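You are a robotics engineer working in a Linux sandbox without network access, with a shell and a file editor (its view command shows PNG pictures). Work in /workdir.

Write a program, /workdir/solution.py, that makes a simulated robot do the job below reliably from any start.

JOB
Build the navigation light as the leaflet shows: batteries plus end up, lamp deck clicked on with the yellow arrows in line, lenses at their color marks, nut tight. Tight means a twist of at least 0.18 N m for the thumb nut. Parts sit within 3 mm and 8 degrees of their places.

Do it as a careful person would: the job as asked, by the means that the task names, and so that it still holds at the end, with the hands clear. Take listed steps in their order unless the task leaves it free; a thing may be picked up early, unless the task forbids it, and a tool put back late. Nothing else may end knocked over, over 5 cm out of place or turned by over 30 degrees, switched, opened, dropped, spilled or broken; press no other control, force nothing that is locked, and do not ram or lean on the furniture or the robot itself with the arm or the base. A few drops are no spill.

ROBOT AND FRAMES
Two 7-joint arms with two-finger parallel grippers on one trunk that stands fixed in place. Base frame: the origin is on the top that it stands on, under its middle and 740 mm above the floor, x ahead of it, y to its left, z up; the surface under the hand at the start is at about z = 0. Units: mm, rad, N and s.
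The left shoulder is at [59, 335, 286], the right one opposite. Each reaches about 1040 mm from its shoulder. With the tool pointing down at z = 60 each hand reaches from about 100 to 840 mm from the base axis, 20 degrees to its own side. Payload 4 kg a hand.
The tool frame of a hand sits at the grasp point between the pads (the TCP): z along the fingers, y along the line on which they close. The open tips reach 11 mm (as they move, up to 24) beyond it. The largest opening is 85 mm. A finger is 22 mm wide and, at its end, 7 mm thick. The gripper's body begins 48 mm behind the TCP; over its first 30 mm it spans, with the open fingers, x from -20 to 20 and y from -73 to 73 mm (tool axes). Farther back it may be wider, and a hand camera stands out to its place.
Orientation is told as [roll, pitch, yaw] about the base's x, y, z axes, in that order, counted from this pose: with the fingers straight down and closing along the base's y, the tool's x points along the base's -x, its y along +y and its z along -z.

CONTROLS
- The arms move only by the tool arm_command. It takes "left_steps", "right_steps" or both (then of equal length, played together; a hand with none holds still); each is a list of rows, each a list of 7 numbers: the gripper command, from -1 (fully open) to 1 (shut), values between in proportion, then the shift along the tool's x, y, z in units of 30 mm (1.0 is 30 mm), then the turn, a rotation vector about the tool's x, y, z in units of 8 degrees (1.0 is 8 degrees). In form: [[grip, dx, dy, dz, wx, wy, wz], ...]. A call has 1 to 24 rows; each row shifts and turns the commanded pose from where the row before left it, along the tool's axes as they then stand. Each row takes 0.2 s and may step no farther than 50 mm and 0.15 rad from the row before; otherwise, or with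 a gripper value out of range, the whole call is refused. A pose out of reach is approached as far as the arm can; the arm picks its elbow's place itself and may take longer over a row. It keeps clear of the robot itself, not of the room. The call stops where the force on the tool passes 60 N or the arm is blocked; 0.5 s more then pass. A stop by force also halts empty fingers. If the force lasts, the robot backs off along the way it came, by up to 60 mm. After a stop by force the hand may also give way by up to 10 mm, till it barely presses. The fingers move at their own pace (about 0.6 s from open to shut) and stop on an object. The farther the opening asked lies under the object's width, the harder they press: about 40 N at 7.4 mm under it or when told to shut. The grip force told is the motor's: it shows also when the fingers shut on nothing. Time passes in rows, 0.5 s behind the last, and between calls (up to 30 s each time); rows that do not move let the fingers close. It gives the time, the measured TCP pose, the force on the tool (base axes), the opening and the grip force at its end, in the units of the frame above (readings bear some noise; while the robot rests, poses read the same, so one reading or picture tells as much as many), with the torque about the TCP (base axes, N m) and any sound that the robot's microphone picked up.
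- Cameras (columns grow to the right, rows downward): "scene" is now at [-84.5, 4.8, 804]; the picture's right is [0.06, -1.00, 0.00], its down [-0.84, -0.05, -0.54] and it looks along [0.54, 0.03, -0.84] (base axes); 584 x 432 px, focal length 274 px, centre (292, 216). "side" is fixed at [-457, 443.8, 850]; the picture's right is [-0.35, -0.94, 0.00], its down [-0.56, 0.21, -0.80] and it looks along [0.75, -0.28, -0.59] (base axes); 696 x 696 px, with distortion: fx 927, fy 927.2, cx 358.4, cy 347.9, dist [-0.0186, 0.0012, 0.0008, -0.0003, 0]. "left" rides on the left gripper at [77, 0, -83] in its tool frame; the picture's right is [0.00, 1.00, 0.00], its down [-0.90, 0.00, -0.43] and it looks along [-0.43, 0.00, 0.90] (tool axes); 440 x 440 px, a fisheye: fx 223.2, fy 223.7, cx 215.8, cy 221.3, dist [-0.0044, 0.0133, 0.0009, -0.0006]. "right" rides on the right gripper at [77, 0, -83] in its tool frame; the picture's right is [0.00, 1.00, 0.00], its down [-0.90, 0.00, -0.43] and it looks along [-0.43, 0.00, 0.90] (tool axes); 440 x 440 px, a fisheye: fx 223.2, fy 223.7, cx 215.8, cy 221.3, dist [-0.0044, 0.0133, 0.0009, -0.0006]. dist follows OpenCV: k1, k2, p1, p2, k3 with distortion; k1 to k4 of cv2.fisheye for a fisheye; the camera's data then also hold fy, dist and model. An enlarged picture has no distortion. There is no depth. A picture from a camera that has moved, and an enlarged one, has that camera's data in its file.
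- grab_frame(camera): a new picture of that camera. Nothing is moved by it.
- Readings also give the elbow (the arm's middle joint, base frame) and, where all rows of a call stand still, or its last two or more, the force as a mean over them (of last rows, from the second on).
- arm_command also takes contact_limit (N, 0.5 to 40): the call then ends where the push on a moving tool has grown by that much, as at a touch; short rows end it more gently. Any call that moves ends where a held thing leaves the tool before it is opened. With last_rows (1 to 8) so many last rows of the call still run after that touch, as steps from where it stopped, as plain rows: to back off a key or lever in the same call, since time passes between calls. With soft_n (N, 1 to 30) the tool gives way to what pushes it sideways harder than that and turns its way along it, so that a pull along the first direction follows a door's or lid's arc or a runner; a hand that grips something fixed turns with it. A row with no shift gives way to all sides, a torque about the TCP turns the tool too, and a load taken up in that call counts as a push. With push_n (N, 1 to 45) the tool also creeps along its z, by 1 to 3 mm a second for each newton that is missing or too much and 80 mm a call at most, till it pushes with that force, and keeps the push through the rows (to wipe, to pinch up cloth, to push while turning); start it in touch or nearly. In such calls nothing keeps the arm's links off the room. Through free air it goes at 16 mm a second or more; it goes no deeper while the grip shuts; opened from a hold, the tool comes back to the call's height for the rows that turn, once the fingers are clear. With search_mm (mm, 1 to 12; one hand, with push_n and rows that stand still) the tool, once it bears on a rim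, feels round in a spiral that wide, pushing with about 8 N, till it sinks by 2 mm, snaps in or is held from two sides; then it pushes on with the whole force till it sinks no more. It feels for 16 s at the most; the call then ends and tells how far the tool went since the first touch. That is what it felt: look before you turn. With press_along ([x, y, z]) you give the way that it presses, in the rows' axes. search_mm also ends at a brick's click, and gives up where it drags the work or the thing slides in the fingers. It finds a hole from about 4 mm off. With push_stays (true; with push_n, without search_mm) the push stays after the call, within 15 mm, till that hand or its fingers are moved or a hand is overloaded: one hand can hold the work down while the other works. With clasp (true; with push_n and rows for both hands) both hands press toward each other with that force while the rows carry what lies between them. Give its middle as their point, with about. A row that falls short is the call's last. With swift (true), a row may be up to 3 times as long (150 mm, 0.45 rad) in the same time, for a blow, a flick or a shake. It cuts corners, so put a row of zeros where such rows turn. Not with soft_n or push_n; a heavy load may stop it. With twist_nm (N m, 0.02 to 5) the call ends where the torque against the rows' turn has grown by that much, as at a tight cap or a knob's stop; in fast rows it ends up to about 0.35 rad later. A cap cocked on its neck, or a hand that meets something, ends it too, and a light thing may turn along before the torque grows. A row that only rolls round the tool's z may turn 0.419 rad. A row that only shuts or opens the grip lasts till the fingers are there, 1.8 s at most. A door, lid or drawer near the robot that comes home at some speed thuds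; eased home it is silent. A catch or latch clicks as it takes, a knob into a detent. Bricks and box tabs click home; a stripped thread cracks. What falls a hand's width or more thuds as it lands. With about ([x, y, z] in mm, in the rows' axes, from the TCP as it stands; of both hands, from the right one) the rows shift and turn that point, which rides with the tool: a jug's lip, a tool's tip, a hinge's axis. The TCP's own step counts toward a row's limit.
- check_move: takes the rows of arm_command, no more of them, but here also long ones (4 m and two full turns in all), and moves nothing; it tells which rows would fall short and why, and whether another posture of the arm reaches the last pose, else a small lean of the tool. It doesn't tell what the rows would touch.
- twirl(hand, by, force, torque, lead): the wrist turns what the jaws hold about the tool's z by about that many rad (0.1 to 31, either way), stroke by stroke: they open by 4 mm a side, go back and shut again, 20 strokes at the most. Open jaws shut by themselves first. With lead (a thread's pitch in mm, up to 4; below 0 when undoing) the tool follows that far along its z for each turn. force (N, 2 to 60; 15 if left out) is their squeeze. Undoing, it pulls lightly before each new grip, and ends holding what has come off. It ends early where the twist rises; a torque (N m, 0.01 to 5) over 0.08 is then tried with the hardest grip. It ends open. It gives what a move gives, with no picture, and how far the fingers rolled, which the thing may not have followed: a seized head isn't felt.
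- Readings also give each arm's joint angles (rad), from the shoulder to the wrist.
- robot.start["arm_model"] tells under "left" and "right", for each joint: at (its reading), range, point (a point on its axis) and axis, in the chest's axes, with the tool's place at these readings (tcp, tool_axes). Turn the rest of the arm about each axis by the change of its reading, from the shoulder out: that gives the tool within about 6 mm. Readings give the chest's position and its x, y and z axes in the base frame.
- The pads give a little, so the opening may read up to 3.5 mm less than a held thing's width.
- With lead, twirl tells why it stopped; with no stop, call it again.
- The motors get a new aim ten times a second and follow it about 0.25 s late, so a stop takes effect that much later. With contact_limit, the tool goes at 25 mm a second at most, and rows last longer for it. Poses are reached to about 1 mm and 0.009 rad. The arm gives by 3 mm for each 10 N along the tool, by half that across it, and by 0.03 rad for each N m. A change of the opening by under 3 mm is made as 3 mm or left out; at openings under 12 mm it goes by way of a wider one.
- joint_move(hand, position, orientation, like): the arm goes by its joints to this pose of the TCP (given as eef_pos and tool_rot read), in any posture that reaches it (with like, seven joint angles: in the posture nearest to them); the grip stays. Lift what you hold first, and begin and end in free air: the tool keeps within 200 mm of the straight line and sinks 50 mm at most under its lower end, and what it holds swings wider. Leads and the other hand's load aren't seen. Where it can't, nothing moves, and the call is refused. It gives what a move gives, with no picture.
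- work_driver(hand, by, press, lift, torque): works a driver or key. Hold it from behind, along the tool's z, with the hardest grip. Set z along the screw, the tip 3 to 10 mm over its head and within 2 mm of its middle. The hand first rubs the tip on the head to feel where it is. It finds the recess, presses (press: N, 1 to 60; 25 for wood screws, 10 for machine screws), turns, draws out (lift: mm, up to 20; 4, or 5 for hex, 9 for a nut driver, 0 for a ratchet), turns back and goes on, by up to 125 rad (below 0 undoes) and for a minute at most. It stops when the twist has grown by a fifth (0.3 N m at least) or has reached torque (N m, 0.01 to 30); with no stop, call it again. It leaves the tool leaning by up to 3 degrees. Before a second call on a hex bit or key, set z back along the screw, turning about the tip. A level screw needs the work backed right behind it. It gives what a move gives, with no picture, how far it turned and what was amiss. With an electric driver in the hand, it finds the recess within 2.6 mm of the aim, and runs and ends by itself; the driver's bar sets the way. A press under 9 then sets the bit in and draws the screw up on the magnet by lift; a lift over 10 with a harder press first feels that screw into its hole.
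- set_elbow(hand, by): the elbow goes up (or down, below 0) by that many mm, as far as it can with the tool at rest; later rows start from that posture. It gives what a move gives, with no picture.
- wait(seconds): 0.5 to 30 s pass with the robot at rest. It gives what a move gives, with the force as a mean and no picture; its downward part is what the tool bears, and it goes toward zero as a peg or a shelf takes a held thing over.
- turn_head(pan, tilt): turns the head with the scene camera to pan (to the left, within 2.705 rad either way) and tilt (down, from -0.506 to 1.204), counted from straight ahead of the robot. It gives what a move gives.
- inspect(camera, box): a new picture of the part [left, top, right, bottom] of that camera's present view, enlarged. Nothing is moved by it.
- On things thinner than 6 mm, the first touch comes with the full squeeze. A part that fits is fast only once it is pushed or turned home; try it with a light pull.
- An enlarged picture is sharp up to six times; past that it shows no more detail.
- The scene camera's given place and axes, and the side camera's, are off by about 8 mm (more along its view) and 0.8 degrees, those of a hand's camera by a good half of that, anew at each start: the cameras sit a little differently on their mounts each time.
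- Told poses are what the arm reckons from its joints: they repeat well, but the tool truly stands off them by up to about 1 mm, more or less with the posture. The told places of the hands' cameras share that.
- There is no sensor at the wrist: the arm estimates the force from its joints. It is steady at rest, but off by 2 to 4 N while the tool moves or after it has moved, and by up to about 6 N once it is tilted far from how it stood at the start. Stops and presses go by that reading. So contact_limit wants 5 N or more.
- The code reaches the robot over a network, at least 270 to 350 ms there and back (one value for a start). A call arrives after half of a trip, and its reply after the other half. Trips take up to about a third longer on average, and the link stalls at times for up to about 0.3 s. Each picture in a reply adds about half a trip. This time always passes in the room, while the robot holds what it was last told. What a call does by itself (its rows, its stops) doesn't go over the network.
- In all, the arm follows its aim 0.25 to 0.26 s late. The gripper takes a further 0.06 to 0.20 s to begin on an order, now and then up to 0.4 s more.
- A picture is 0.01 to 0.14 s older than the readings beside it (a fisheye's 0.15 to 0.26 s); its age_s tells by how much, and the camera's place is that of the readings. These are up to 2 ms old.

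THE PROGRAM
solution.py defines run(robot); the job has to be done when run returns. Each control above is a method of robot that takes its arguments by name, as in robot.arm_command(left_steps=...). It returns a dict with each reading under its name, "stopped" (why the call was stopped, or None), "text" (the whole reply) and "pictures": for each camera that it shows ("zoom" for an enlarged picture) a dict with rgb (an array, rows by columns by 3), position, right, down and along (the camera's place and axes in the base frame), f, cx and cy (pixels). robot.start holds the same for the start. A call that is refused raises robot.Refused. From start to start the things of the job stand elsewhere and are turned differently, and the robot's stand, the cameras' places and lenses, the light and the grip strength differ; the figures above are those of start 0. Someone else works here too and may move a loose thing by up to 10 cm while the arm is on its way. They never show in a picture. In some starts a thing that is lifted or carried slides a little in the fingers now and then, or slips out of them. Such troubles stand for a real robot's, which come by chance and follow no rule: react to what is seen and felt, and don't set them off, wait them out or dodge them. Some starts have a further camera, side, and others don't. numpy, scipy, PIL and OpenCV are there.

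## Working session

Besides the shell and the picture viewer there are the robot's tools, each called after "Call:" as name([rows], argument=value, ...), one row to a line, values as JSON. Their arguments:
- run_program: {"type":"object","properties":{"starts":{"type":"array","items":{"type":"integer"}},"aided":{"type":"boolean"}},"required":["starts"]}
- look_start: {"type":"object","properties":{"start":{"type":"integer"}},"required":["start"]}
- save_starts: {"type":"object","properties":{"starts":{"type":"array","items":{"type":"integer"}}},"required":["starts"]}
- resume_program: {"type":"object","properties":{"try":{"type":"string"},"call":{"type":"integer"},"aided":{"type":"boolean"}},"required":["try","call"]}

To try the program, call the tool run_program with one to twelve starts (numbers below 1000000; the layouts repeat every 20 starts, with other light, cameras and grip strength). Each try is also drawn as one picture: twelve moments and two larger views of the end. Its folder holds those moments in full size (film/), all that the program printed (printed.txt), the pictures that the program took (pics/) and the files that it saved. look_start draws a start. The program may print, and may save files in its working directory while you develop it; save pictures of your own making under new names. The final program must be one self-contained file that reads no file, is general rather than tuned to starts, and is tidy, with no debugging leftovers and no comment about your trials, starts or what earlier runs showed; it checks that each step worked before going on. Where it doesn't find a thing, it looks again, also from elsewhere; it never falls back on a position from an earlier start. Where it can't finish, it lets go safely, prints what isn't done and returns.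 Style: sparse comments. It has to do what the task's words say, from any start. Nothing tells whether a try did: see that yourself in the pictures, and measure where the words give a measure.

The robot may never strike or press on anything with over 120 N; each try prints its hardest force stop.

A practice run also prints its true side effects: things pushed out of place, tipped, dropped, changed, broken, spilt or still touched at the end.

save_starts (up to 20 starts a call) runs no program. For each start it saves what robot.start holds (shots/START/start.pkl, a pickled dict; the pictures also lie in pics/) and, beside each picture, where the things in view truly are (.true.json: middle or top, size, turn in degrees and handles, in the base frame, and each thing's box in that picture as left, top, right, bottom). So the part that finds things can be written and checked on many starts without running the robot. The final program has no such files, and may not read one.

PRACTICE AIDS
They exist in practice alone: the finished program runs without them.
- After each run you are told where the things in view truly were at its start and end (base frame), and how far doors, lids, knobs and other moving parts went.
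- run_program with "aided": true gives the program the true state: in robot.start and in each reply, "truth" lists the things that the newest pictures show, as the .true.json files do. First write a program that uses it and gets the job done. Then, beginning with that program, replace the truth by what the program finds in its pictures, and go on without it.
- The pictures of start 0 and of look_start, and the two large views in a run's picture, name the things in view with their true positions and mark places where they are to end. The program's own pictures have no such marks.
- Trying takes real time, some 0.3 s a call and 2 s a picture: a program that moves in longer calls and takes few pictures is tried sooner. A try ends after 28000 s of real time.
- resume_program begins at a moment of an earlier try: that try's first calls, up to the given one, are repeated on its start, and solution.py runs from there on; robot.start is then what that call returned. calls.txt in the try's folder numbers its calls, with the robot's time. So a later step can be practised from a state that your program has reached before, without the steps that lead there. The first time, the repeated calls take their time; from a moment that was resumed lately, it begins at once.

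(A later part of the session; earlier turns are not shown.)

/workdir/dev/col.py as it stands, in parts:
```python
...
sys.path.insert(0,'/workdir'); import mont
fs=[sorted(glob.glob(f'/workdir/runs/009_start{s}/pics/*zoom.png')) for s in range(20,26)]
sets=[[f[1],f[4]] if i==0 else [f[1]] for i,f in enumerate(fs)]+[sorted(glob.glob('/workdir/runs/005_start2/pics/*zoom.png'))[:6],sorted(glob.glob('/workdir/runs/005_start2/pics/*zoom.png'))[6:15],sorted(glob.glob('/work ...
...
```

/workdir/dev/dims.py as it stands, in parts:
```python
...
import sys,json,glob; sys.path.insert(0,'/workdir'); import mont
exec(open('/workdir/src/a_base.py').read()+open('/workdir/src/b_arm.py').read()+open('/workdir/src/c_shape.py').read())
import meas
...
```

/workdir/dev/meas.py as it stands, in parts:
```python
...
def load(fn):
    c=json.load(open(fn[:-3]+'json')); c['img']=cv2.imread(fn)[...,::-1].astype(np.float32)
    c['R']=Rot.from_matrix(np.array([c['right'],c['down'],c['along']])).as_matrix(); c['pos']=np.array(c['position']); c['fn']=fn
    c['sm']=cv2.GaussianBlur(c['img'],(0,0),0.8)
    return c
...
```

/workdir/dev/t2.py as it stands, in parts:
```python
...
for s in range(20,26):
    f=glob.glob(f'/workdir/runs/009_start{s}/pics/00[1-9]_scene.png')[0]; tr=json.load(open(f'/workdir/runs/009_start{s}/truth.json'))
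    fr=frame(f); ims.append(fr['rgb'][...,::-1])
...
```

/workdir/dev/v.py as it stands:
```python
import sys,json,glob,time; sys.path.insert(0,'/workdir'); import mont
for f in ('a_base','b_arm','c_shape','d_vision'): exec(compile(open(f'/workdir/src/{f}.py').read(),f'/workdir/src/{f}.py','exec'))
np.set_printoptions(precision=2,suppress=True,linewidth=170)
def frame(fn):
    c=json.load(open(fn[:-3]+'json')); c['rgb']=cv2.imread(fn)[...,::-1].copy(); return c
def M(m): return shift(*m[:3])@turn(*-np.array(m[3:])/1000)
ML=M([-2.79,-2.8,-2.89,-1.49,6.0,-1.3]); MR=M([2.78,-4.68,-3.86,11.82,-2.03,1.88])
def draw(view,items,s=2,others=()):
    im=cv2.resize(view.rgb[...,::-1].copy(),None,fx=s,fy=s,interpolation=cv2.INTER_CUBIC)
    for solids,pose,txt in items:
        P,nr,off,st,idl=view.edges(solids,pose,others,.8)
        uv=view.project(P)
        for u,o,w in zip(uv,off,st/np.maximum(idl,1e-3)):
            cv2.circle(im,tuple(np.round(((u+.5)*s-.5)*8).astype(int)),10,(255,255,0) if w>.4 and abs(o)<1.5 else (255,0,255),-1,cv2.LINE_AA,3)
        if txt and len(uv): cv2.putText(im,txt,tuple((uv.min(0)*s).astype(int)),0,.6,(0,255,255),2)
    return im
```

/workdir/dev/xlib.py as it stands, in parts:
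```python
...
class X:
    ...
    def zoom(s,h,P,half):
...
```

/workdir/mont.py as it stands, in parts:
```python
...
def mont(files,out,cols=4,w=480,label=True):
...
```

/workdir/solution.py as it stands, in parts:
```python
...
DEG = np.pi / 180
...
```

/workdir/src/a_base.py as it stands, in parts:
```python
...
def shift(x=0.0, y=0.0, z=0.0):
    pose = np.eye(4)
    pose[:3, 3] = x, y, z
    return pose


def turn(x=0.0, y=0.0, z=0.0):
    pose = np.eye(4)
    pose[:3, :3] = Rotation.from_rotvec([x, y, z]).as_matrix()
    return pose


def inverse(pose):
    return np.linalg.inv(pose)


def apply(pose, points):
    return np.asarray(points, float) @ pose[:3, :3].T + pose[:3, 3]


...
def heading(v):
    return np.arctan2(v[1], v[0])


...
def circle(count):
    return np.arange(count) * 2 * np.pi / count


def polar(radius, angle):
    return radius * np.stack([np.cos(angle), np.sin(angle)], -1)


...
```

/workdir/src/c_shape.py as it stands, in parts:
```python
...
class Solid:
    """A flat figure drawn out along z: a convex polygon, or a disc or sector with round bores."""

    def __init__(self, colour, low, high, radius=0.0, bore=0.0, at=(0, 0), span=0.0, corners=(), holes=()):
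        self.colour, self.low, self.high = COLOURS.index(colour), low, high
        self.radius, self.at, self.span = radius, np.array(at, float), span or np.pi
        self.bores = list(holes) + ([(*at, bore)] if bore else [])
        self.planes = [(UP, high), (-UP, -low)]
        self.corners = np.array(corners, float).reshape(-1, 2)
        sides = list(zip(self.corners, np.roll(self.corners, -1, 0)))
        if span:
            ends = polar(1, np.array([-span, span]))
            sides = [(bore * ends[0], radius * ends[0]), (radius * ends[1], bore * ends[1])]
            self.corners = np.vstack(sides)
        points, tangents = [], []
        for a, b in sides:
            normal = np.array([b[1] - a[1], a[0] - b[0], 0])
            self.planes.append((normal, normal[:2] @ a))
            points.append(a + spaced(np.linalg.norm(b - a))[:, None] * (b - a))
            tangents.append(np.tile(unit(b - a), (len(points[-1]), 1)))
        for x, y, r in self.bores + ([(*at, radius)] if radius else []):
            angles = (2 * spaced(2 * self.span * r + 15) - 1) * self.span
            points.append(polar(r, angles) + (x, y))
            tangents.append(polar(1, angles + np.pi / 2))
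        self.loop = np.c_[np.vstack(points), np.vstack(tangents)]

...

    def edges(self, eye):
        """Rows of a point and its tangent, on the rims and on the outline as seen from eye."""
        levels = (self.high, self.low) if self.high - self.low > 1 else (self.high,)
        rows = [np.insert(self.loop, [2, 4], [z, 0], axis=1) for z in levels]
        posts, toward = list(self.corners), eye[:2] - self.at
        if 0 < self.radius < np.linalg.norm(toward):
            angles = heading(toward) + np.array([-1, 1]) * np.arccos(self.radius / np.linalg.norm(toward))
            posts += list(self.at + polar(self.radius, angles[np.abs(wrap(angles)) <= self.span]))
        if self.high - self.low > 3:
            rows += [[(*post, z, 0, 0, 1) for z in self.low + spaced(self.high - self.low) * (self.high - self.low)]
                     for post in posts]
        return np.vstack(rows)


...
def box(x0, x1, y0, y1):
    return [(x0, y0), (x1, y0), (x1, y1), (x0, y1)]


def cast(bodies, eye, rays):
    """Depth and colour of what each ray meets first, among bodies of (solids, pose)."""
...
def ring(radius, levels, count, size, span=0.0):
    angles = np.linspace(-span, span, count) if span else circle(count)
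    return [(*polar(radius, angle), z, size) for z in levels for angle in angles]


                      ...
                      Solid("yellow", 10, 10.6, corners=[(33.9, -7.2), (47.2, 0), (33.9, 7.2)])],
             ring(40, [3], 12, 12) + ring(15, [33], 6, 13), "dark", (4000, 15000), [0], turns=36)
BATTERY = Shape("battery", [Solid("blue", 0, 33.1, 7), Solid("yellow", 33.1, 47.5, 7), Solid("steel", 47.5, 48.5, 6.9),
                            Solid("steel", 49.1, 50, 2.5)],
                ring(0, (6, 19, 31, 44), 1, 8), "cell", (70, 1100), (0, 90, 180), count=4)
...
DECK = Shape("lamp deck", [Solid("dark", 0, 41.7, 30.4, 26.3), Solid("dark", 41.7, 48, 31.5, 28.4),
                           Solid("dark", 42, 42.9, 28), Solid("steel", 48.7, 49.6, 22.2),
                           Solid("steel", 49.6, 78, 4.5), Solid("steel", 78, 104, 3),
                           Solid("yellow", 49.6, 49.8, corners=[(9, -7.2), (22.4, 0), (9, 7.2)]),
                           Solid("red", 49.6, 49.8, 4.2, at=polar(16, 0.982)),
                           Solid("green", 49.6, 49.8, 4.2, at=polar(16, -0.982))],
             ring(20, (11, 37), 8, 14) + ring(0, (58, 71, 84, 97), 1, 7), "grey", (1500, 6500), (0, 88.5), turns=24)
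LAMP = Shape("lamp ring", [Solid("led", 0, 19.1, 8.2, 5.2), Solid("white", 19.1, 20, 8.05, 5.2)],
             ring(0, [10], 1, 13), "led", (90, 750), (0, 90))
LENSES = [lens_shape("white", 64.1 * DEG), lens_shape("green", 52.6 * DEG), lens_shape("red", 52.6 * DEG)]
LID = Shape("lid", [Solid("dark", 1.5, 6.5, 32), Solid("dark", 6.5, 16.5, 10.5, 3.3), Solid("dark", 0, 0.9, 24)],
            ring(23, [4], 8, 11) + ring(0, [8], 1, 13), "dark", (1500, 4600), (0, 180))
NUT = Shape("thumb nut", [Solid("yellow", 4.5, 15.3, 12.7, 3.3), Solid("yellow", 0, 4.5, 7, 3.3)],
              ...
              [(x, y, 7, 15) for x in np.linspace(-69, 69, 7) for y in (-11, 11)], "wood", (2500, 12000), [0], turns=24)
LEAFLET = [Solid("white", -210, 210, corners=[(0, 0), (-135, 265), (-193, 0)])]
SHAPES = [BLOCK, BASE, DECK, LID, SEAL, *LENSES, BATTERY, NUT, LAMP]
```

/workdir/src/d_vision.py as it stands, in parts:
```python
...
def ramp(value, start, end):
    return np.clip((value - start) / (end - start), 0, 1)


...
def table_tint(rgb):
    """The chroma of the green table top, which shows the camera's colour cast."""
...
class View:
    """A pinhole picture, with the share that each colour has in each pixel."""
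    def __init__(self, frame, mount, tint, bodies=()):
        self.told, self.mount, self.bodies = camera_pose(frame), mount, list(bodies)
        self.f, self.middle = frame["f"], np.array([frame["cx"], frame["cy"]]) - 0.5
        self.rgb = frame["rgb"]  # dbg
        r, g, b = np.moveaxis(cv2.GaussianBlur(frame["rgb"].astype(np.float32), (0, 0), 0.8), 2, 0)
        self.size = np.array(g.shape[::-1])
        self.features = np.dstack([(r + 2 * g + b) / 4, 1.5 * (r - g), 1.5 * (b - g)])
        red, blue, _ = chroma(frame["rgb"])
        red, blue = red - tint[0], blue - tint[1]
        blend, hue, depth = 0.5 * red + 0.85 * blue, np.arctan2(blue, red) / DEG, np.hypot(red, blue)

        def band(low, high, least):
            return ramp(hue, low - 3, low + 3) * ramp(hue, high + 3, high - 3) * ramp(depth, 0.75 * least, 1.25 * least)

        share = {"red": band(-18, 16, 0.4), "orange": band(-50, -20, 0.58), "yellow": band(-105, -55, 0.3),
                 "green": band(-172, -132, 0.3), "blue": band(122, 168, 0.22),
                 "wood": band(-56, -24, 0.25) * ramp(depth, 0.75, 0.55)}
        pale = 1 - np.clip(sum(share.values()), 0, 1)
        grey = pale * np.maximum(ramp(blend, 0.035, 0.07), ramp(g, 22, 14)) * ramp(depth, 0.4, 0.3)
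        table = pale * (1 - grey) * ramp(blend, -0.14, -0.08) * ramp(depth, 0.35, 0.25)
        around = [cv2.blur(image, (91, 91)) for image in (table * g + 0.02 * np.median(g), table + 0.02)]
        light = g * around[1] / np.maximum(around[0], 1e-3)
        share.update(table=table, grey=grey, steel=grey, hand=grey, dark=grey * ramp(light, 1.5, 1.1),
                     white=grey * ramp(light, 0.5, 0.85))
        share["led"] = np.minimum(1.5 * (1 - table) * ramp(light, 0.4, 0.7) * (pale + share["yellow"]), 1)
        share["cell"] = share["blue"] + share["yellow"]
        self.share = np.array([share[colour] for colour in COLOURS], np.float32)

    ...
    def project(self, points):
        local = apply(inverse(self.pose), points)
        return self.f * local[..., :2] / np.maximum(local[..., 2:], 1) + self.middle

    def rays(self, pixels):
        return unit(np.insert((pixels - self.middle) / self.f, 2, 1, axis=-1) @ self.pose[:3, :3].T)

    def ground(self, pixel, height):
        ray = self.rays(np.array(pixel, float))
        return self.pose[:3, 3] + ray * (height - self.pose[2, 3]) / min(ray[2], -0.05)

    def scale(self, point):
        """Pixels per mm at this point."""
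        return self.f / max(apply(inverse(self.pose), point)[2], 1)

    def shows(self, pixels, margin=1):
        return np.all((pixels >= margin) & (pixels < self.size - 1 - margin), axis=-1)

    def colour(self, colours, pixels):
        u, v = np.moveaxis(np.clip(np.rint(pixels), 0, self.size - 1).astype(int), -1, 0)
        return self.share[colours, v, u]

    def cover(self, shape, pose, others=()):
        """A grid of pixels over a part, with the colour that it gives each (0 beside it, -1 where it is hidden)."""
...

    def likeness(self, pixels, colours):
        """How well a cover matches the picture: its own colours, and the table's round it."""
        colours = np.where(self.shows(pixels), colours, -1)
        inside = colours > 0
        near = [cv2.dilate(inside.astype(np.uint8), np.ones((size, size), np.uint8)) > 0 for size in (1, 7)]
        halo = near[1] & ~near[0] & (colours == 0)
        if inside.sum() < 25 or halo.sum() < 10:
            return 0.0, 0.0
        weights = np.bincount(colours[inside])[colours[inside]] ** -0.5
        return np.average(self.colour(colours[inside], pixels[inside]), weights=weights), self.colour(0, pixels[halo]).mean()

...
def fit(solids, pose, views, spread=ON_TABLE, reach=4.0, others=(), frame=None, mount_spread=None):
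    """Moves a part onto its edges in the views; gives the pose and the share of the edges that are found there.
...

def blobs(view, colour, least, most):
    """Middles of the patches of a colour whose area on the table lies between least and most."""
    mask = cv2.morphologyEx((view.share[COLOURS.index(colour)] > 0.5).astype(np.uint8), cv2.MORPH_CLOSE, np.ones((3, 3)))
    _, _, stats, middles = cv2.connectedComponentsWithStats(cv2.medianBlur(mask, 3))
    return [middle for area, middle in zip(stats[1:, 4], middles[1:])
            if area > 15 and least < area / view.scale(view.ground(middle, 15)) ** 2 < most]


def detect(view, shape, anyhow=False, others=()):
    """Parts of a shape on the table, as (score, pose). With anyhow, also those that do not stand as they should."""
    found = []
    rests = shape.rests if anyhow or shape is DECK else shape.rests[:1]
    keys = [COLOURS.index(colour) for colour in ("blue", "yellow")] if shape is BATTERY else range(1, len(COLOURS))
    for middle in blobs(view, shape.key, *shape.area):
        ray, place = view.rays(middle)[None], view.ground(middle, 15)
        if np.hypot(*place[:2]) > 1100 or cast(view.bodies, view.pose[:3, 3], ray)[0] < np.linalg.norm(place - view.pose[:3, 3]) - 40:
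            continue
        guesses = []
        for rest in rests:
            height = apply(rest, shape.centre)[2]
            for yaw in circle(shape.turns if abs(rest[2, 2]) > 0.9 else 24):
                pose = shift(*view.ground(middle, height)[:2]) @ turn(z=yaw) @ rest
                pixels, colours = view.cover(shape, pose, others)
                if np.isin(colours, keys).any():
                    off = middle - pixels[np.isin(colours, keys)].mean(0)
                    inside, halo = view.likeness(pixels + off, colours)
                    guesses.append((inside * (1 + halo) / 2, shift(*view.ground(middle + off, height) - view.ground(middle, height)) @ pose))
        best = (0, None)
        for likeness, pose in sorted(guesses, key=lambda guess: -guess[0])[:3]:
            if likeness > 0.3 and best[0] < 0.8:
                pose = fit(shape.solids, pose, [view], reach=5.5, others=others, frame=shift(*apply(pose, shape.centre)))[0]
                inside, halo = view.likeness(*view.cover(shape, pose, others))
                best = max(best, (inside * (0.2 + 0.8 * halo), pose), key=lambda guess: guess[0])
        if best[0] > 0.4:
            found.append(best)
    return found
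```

View /workdir/m.png

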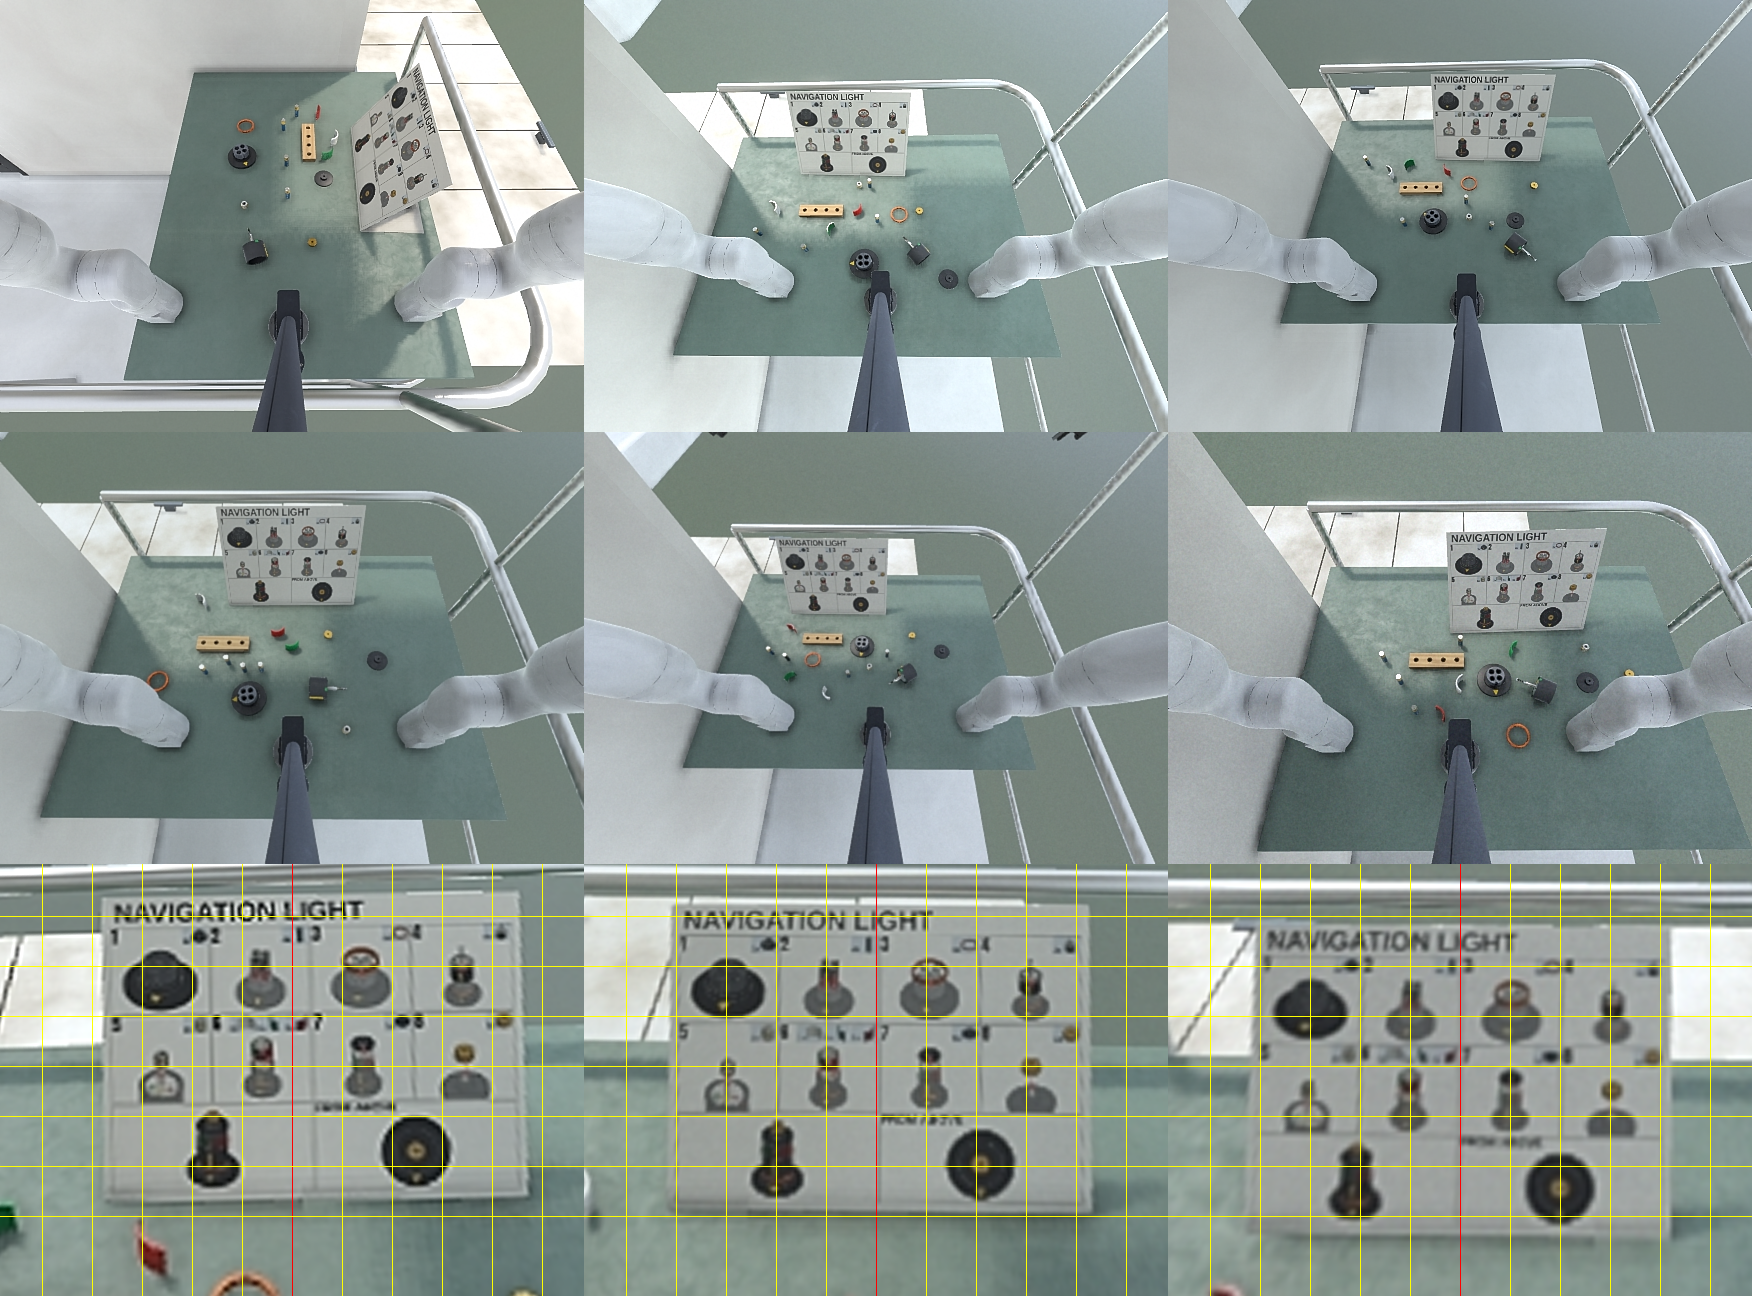

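```bash
cd /workdir && python3 - <<'E'
s=open('src/d_vision.py').read()
i=s.index('def blobs(')
s=s[:i]+'''def patches(view, shape):
    """Pixels at which a part of this shape may have its middle."""
    if shape.key == "dark":
        room = cv2.distanceTransform(cv2.medianBlur((view.share[0] < 0.5).astype(np.uint8), 5), cv2.DIST_L2, 5)
        room = cv2.GaussianBlur(room, (0, 0), 2)
        dark = cv2.blur(view.share[COLOURS.index("dark")], (25, 25)) > 0.3
        middles = np.argwhere((room >= cv2.dilate(room, np.ones((15, 15)))) & (room > 8) & dark)[:, ::-1]
        areas = np.pi * room[middles[:, 1], middles[:, 0]] ** 2
    else:
        mask = (view.share[COLOURS.index(shape.key)] > 0.5).astype(np.uint8)
        mask = cv2.medianBlur(cv2.morphologyEx(mask, cv2.MORPH_CLOSE, np.ones((3, 3))), 3)
        _, _, stats, middles = cv2.connectedComponentsWithStats(mask)
        middles, areas = middles[1:], stats[1:, 4]
    kept = []
    for middle, area in zip(middles[areas > 15], areas[areas > 15]):
        place, eye = view.ground(middle, 15), view.pose[:3, 3]
        if shape.area[0] < area / view.scale(place) ** 2 < shape.area[1] and np.hypot(*place[:2]) < 1100:
            if cast(view.bodies, eye, view.rays(middle)[None])[0] > np.linalg.norm(place - eye):
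                kept.append(middle)
    return kept[:12]


def rate(view, shape, pose, quality, others=()):
    """A score up to 1 for a fitted part, from its colours, the table round it and its edges."""
    inside, halo = view.likeness(*view.cover(shape, pose, others))
    return inside * (0.3 + 0.7 * halo) * min(0.2 + 1.2 * quality, 1)


def detect(view, shape, anyhow=False, others=()):
    """Parts of a shape on the table, as (score, pose). With anyhow, also those that do not stand as they should."""
    found = []
    rests = shape.rests if anyhow or shape is DECK else shape.rests[:1]
    keys = [COLOURS.index(colour) for colour in ("blue", "yellow")] if shape is BATTERY else range(1, len(COLOURS))
    for middle in patches(view, shape):
        guesses = []
        for rest in rests:
            height = apply(rest, shape.centre)[2]
            for yaw in circle(shape.turns if abs(rest[2, 2]) > 0.9 else 24):
                pose = shift(*view.ground(middle, height)[:2]) @ turn(z=yaw) @ rest
                pixels, colours = view.cover(shape, pose, others)
                if np.isin(colours, keys).any():
                    off = middle - pixels[np.isin(colours, keys)].mean(0)
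                    inside, halo = view.likeness(pixels + off, colours)
                    move = view.ground(middle + off, height) - view.ground(middle, height)
                    guesses.append((inside * (1 + halo) / 2, shift(*move) @ pose))
        best = (0, None)
        for likeness, pose in sorted(guesses, key=lambda guess: -guess[0])[:4]:
            if likeness > 0.3 and best[0] < 0.85:
                pose, quality = fit(shape.solids, pose, [view], reach=8, others=others, frame=shift(*apply(pose, shape.centre)))
                if view.shows(view.project(apply(pose, shape.hull))).mean() > 0.75:
                    best = max(best, (rate(view, shape, pose, quality, others), pose), key=lambda guess: guess[0])
        if best[0] > 0.3:
            found.append(best)
    return found


def find_leaflet(view):
    """The leaflet's pose, from its three darkest drawings, its blank paper and the table before it; or None."""
    def face(places):
        return np.array([(-0.453 * up, across, 0.892 * up) for across, up in places])

    drawings = [face([(y + dy, up + du) for dy, du in polar(r, circle(6))])
                for y, up, r in ((101, 47, 23), (-101, 35, 15), (-152, 225, 20))]
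    paper = face([(y, up) for y in (-195, -150, -50, 0, 45, 160, 195) for up in (12, 45, 78)] + [(130, 285), (195, 285)])
    table = np.array([(12, y, 0) for y in np.linspace(-200, 200, 9)] + [(-12, -225, 0), (-12, 225, 0)])
    grey = view.share[COLOURS.index("grey")]
    light = view.features[..., 0] / np.maximum(cv2.blur(view.features[..., 0], (25, 25)), 1)

    def score(pose):
        def at(image, points):
            u, v = np.clip(np.rint(view.project(apply(pose, points))), 0, view.size - 1).astype(int).T
            return image[v, u]
        dark = np.prod([ramp(at(light, points), 0.95, 0.6).mean() + 0.1 for points in drawings]) ** (1 / 3)
        return dark * (at(grey, paper) * ramp(at(light, paper), 0.8, 1)).mean() * at(view.share[0], table).mean()

    _, _, stats, middles = cv2.connectedComponentsWithStats(((light < 0.7) & (grey > 0.5)).astype(np.uint8))
    discs = [view.ground(middle, 42) for middle, area in zip(middles, stats[:, 4]) if 40 < area < 1500]
    poses = [shift(*disc[:2]) @ turn(z=yaw) @ shift(21, -101) for disc in discs if np.hypot(*disc[:2]) < 1100 for yaw in circle(72)]
    pose = max(poses, key=score, default=np.eye(4))
    for step in (8, 4, 2):
        pose = max((pose @ shift(x, y) @ turn(z=yaw / 300) for x in (0, -step, step) for y in (0, -step, step)
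                    for yaw in (0, -step, step)), key=score)
    return pose if score(pose) > 0.4 else None
'''
open('src/d_vision.py','w').write(s)
s=open('src/c_shape.py').read()
s=s.replace('"dark", (4000, 15000)','"dark", (3500, 13000)').replace('"grey", (1500, 6500)','"dark", (1200, 5500)').replace('"dark", (1500, 4600)','"dark", (1300, 4800)')
s=s.replace('''LEAFLET = [Solid("white", -210, 210, corners=[(0, 0), (-135, 265), (-193, 0)])]
''','''LEAFLET = [Solid("white", -210, 210, corners=[(0, 0), (-135, 265), (-193, 0)])]
TRUNK = [Solid("hand", 0, 60, 48), Solid("hand", 60, 120, corners=box(-80, 70, -26, 26)),
         Solid("hand", 0, 330, 45, at=(60, 335)), Solid("hand", 0, 330, 45, at=(60, -335))]
''')
open('src/c_shape.py','w').write(s)
E
cd dev && cat > t1.py <<'E'
from v import *
ims=[]
for s in range(20,26):
    fs=sorted(glob.glob(f'/workdir/runs/009_start{s}/pics/*zoom.png')); tr=json.load(open(f'/workdir/runs/009_start{s}/truth.json'))
    tint=table_tint(frame(fs[1])['rgb']); t0=time.time(); out=[]
    v=View(frame(glob.glob(f'/workdir/runs/009_start{s}/pics/00[1-9]_scene.png')[0]),np.eye(4),tint); Lf=find_leaflet(v)
    t=[t for t in tr if 'leaflet' in t['name']][0]; T=shift(*t['centre'][:2])@turn(z=(t['yaw']-90)*DEG)@shift(96.5)
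    print(s,'leaflet',(inverse(T)@Lf)[:2,3],round(heading((inverse(T)@Lf)[:2,0])/DEG,1),round(time.time()-t0,1))
    for k,f in enumerate(fs):
        v=View(frame(f),np.eye(4),tint,[(LEAFLET,Lf@turn(x=np.pi/2)),(TRUNK,np.eye(4))]); items=[]
        for sh in SHAPES:
            for sc,T in detect(v,sh):
                c=apply(T,sh.centre); t=min(tr,key=lambda t:np.linalg.norm(c[:2]-t['centre'][:2])); d=np.linalg.norm(c[:2]-t['centre'][:2])
                ok=d<45 and t['name'].replace('light ','').replace(' segment','') in sh.name
                out.append((sh.name,ok,round(float(sc),2),'' if ok else t['name'][:6] if d<60 else str(c[:2].astype(int)))); items.append((sh.solids,T,f'{sh.name[:6]} {sc:.2f}'))
        if k==1 or (k==4 and s in(20,22)): ims.append(draw(v,items))
    print(s,np.round(tint,2),round(time.time()-t0,1))
    print('  '+'; '.join(f"{sh.name} {' '.join(str(o[2]) for o in out if o[0]==sh.name and o[1])} "+''.join(f'!{o[2]}{o[3]} ' for o in out if o[0]==sh.name and not o[1]) for sh in SHAPES))
mont.mont(ims[:4],'/workdir/m.png',2,980)
E
python3 t1.py
```

```text
20 leaflet [15.14 24.51] 0.5 0.4
20 [-0.16 -0.04] 4.9
  cell block 0.92 0.93 ; base 0.74 0.73 ; lamp deck 0.77 0.8 !0.3light  ; lid 0.75 0.85 !0.41lamp d !0.42lamp d ; seal ring 0.78 0.75 ; white lens 0.91 0.9 ; green lens 0.85 0.83 ; red lens 0.76 0.71 ; battery 0.62 0.72 0.62 0.6 ; thumb nut 0.76 0.81 ; lamp ring 0.66 0.56 0.57 0.67 !0.33batter !0.33batter 
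21 leaflet [-10.94  19.09] 2.0 0.3
21 [-0.19 -0.04] 5.2
  cell block 0.88 0.88 0.9 0.88 ; base 0.9 ; lamp deck 0.9 0.88 ; lid 0.96 0.95 !0.43lamp d !0.43lamp d ; seal ring 0.74 0.72 0.78 0.77 ; white lens 0.66 0.7 ; green lens 0.62 0.62 ; red lens 0.69 0.65 0.71 0.7 ; battery 0.6 0.58 0.68 0.57 0.68 ; thumb nut 0.77 0.8 0.79 0.8 ; lamp ring 0.5 0.43 !0.33batter !0.36batter !0.34batter !0.4batter !0.37batter 
22 leaflet [-19.22  22.1 ] -0.3 0.3
22 [-0.19 -0.03] 7.0
  cell block 0.34 0.84 0.87 ; base 0.9 0.89 ; lamp deck 0.72 0.8 ; lid 0.94 0.95 ; seal ring 0.79 ; white lens 0.65 0.61 ; green lens 0.83 0.84 ; red lens 0.68 0.68 ; battery 0.55 0.74 0.55 0.73 0.58 0.61 0.66 0.55 0.7 ; thumb nut 0.82 0.84 ; lamp ring 0.44 0.39 0.45 0.58 !0.43batter !0.35batter !0.48batter !0.39batter !0.45batter !0.46batter !0.34batter !0.47batter !0.51batter 
23 leaflet [-4.9  -0.26] -1.8 0.2
23 [-0.19 -0.03] 4.2
  cell block 0.84 0.84 0.88 0.85 ; base 0.86 0.87 ; lamp deck 0.74 0.79 ; lid 0.94 0.94 !0.33lamp d ; seal ring 0.61 ; white lens 0.76 !0.43[ 422 -527] !0.43[ 445 -552] ; green lens 0.79 0.81 ; red lens 0.73 0.71 0.78 0.75 ; battery 0.62 0.58 0.54 0.63 ; thumb nut 0.81 0.81 0.82 0.83 ; lamp ring 0.63 0.49 !0.47[ 425 -531] !0.34batter !0.31batter !0.36batter !0.34batter !0.34batter !0.31batter !0.36batter 
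24 leaflet [19.99  5.41] -1.1 0.2
24 [-0.18 -0.01] 5.0
  cell block 0.92 0.91 0.93 0.9 ; base 0.88 0.92 0.48 ; lamp deck 0.36 0.38 ; lid 0.92 0.91 !0.36lamp d !0.37lamp d ; seal ring 0.78 0.78 ; white lens 0.89 0.87 !0.36[ 492 -561] ; green lens 0.8 ; red lens 0.68 0.69 ; battery 0.64 0.6 0.55 0.63 0.7 0.65 ; thumb nut 0.76 0.74 0.75 0.8 ; lamp ring 0.38 !0.34batter !0.32batter !0.32batter !0.34batter !0.34batter !0.38batter !0.33batter !0.34batter !0.35batter 
25 leaflet [ 4.64 -1.75] 1.1 0.2
25 [-0.17 -0.03] 4.0
  cell block 0.86 ; base 0.94 0.94 ; lamp deck 0.48 0.52 ; lid 0.89 !0.36lamp d !0.36lamp d ; seal ring 0.79 0.8 ; white lens 0.84 !0.44[ 383 -669] ; green lens 0.77 0.77 0.8 0.77 ; red lens 0.59 0.59 ; battery 0.49 0.61 0.62 0.58 ; thumb nut  ; lamp ring 0.46 0.54 !0.32batter !0.33batter !0.32batter !0.35batter 
```

```bash
cd /workdir/dev && cat > t3.py <<'E'
from v import *
ims=[]
for s,sh in ((24,DECK),(25,DECK),(24,LAMP),(22,LAMP),(21,LAMP),(25,BATTERY)):
    fs=sorted(glob.glob(f'/workdir/runs/009_start{s}/pics/*zoom.png')); tr=json.load(open(f'/workdir/runs/009_start{s}/truth.json'))
    tint=table_tint(frame(fs[1])['rgb']); v=View(frame(fs[1]),np.eye(4),tint,[(TRUNK,np.eye(4))])
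    t=[t for t in tr if t['name']==sh.name][0]
    sc,T=min(detect(v,sh),key=lambda d:np.linalg.norm(d[1][:2,3]-t['centre'][:2]))
    print(s,sh.name,round(sc,2),np.round(v.likeness(*v.cover(sh,T)),2),round(fit(sh.solids,T,[v],reach=.6)[1],2))
    u=v.project(apply(T,sh.centre)).astype(int); h=60 if sh is DECK else 30
    cr=lambda im,k:im[k*(u[1]-h):k*(u[1]+h),k*(u[0]-h):k*(u[0]+h)]
    pal=np.array([[0,60,0],[90,90,90],[255,255,255],[0,0,255],[0,255,0],[255,0,0],[0,255,255],[0,128,255],[120,160,200]],'f4')
    cm=np.clip(np.einsum('kij,kc->ijc',v.share[:9],pal),0,255).astype('u1')
    ims+=[cr(v.rgb[...,::-1],1),cr(draw(v,[(sh.solids,T,'')],5),5),cr(cm,1)]
mont.mont(ims,'/workdir/m.png',6,320)
E
python3 t3.py
```

```text
24 lamp deck 0.38 [0.7 0.9] 0.33
25 lamp deck 0.52 [0.76 0.97] 0.43
24 lamp ring 0.38 [0.72 0.77] 0.35
22 lamp ring 0.39 [0.65 0.79] 0.42
21 lamp ring 0.33 [0.69 0.91] 0.26
25 battery 0.61 [0.63 0.95] 0.97
```

View /workdir/m.png

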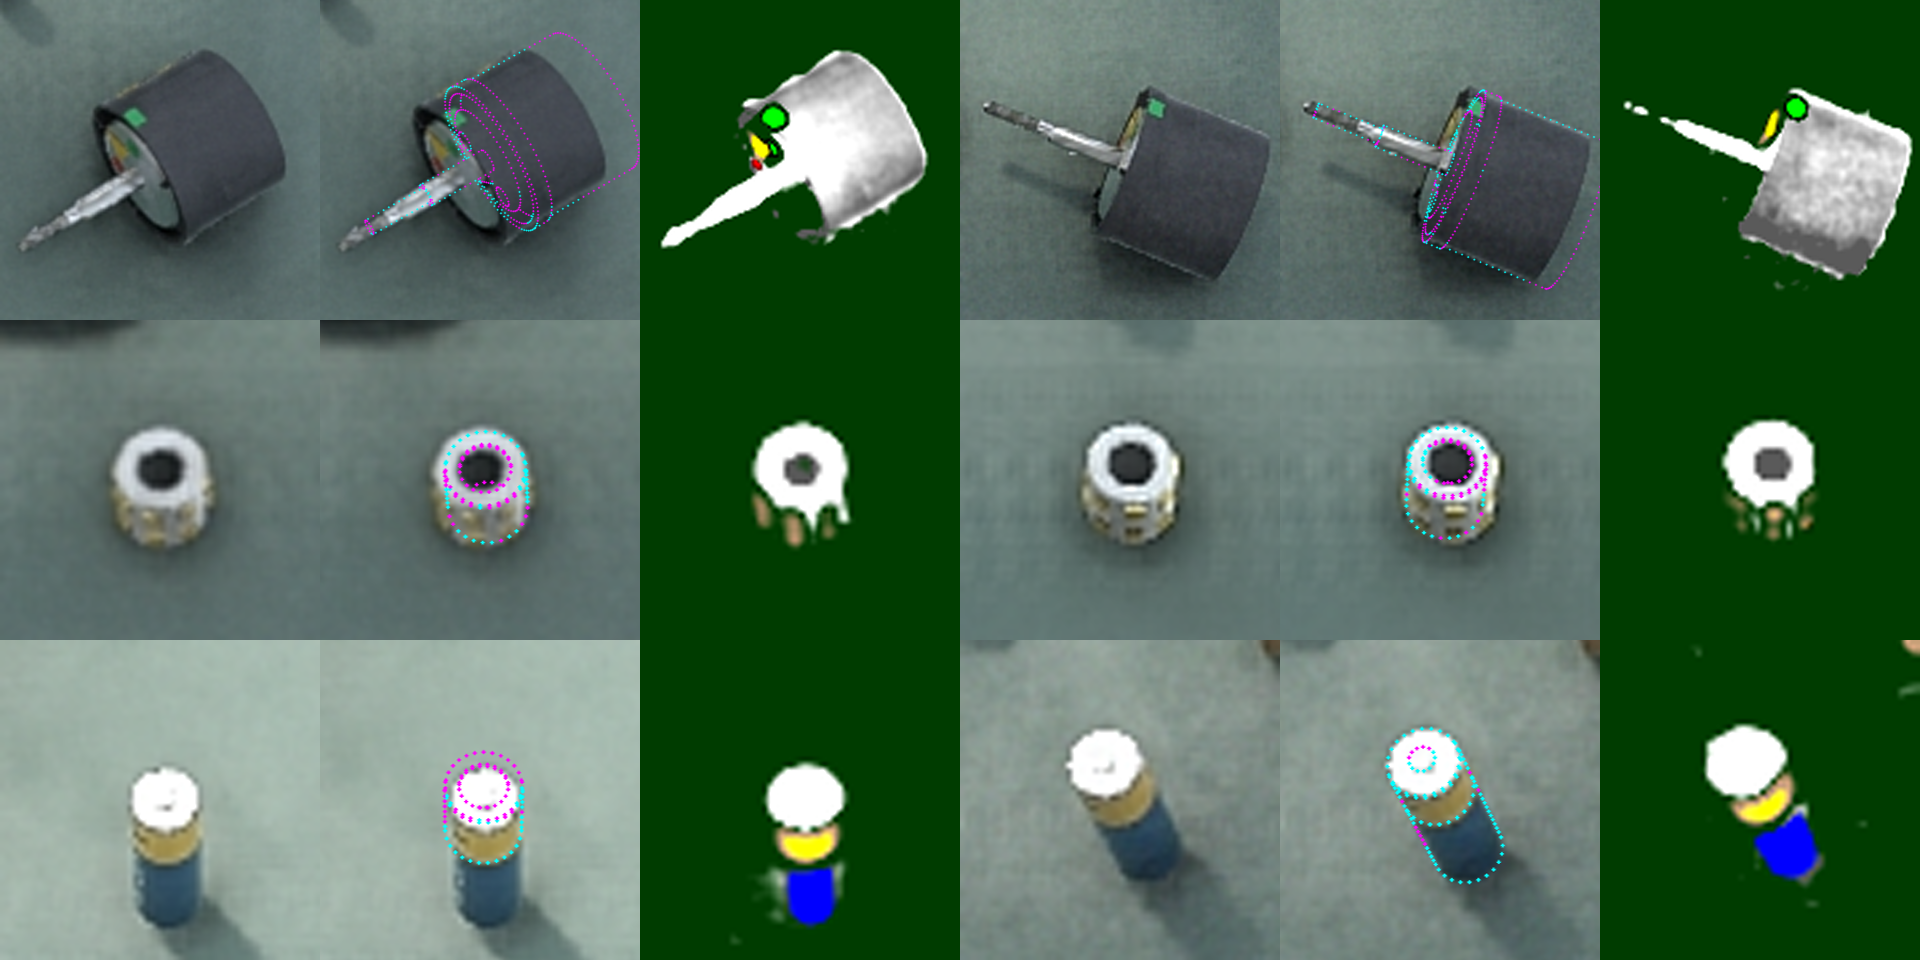

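```bash
cd /workdir && python3 - <<'E'
s=open('src/d_vision.py').read()
i=s.index('    def likeness('); j=s.index('    def edges(')
s=s[:i]+'''    def likeness(self, pixels, colours, moves=np.zeros(2)):
        """How well a cover, moved by so many pixels, matches the picture: its own colours, and the table's round it."""
        colours = np.where(self.shows(pixels), colours, -1)
        inside = colours > 0
        halo = (cv2.dilate(inside.astype(np.uint8), np.ones((7, 7), np.uint8)) > 0) & (colours == 0)
        weights = np.bincount(colours[inside])[colours[inside]] ** -0.5
        own = self.colour(colours[inside], pixels[inside] + moves[..., None, :]) @ weights / max(weights.sum(), 4)
        return own, self.colour(0, pixels[halo] + moves[..., None, :]).sum(-1) / max(halo.sum(), 10)

'''+s[j:]
s=s.replace('''                    off = middle - pixels[np.isin(colours, keys)].mean(0)
                    inside, halo = view.likeness(pixels + off, colours)
                    move = view.ground(middle + off, height) - view.ground(middle, height)
                    guesses.append((inside * (1 + halo) / 2, shift(*move) @ pose))
''','''                    moves = middle - pixels[np.isin(colours, keys)].mean(0) + nearby * view.scale(pose[:3, 3])
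                    inside, halo = view.likeness(pixels, colours, moves)
                    scores = inside * (0.3 + 0.7 * halo)
                    move = view.ground(middle + moves[np.argmax(scores)], height) - view.ground(middle, height)
                    guesses.append((scores.max(), shift(*move) @ pose))
''').replace('''    for middle in patches(view, shape):
''','''    nearby = np.mgrid[-2:3, -2:3].reshape(2, -1).T * min(0.12 * shape.size, 5)
    for middle in patches(view, shape):
''').replace("fit(shape.solids, pose, [view], reach=8, others","fit(shape.solids, pose, [view], reach=5.5, others")
s=s.replace('''share["led"] = np.minimum(1.5 * (1 - table) * ramp(light, 0.4, 0.7) * (pale + share["yellow"]), 1)''','''share["led"] = np.minimum(grey + share["yellow"] + share["wood"] + pale * ramp(red, 0.06, 0.12) * ramp(light, 1.05, 1.25), 1)''')
open('src/d_vision.py','w').write(s)
s=open('src/c_shape.py').read()
s=s.replace('''[Solid("led", 0, 19.1, 8.2, 5.2), Solid("white", 19.1, 20, 8.05, 5.2)],
             ring(0, [10], 1, 13), "led", (90, 750), (0, 90))''','''[Solid("led", 0, 19.1, 8.4, 4.7), Solid("white", 19.1, 20, 8.1, 4.8)],
             ring(0, [10], 1, 13), "led", (90, 750), (0, 90))''')
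# placed solids
s=s.replace('''span=0.0, corners=(), holes=()):
        self.colour, self.low, self.high = COLOURS.index(colour), low, high
        self.radius, self.at, self.span = radius, np.array(at, float), span or np.pi
''','''span=0.0, corners=(), holes=()):
        self.colour, self.low, self.high = COLOURS.index(colour), low, high
        self.radius, self.at, self.span = radius, np.array(at, float), span or np.pi
''')
open('src/c_shape.py','w').write(s)
E
cd dev; python3 t1.py
```

```text
20 leaflet [15.14 24.51] 0.5 0.4
20 [-0.16 -0.04] 4.6
  cell block 0.92 0.93 ; base 0.75 0.72 ; lamp deck 0.77 0.79 !0.31light  !0.31light  ; lid 0.77 0.85 !0.44lamp d !0.41lamp d ; seal ring 0.77 0.75 ; white lens 0.91 0.9 ; green lens 0.85 0.83 ; red lens 0.76 0.71 ; battery 0.53 0.62 0.72 0.62 0.6 ; thumb nut 0.76 0.81 ; lamp ring 0.78 0.8 0.76 0.84 !0.35batter !0.37batter !0.34batter !0.32batter !0.34batter 
21 leaflet [-10.94  19.09] 2.0 0.3
21 [-0.19 -0.04] 4.8
  cell block 0.88 0.88 0.9 0.88 ; base 0.9 ; lamp deck 0.89 0.88 ; lid 0.96 0.95 !0.43lamp d !0.42lamp d ; seal ring 0.74 0.72 0.78 0.77 ; white lens 0.66 0.7 !0.33[ 79 271] ; green lens 0.62 0.63 ; red lens 0.69 0.64 0.71 0.7 ; battery 0.6 0.58 0.68 0.57 0.68 ; thumb nut 0.77 0.8 0.79 0.82 ; lamp ring 0.66 0.62 !0.38batter !0.36batter !0.42batter !0.4batter !0.41batter !0.43batter 
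22 leaflet [-19.22  22.1 ] -0.3 0.2
22 [-0.19 -0.03] 6.8
  cell block 0.84 0.87 ; base 0.9 0.89 ; lamp deck 0.72 0.79 ; lid 0.94 0.95 ; seal ring 0.79 ; white lens 0.65 0.62 !0.31[ 73 272] !0.37[ 525 -616] ; green lens 0.83 0.84 ; red lens 0.68 0.68 ; battery 0.55 0.74 0.55 0.73 0.58 0.61 0.66 0.55 0.7 ; thumb nut 0.82 0.84 ; lamp ring 0.71 0.71 0.72 0.7 !0.49batter !0.45batter !0.44batter !0.48batter !0.46batter !0.54batter !0.42batter !0.51batter !0.38batter !0.54batter 
23 leaflet [-4.9  -0.26] -1.8 0.2
23 [-0.19 -0.03] 3.8
  cell block 0.84 0.84 0.88 0.85 ; base 0.87 0.87 ; lamp deck 0.76 0.79 ; lid 0.94 0.94 !0.31lamp d ; seal ring 0.61 ; white lens 0.76 !0.4[ 447 -555] !0.32[ 441 -534] ; green lens 0.79 0.81 ; red lens 0.73 0.71 0.77 0.76 ; battery 0.56 0.62 0.58 0.54 0.63 ; thumb nut 0.81 0.81 0.82 0.83 ; lamp ring 0.74 0.74 !0.39[ 425 -531] !0.44batter !0.41batter !0.46batter !0.42batter !0.45batter !0.38batter !0.4batter !0.44batter 
24 leaflet [19.99  5.41] -1.1 0.2
24 [-0.18 -0.01] 4.5
  cell block 0.92 0.91 0.93 0.9 ; base 0.88 0.88 0.95 ; lamp deck 0.44 0.39 ; lid 0.94 0.92 !0.39lamp d !0.38lamp d ; seal ring 0.78 0.78 ; white lens 0.89 0.87 !0.39[ 482 -552] ; green lens 0.8 ; red lens 0.68 0.69 ; battery 0.64 0.6 0.55 0.63 0.7 0.64 ; thumb nut 0.76 0.74 0.79 0.8 ; lamp ring 0.77 !0.36batter !0.34batter !0.38batter !0.4batter !0.43batter !0.44batter !0.4batter !0.42batter !0.39batter 
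25 leaflet [ 4.64 -1.75] 1.1 0.2
25 [-0.17 -0.03] 3.5
  cell block 0.86 ; base 0.94 0.94 ; lamp deck 0.46 0.53 ; lid 0.9 !0.33lamp d !0.35lamp d ; seal ring 0.78 0.8 ; white lens 0.84 !0.53[ 382 -668] !0.48[ 382 -666] ; green lens 0.77 0.77 0.8 0.78 ; red lens 0.59 0.59 ; battery 0.49 0.61 0.47 0.62 0.58 ; thumb nut  ; lamp ring 0.65 0.7 !0.43batter !0.4batter !0.4batter !0.39batter !0.4batter !0.38batter !0.32batter 
```

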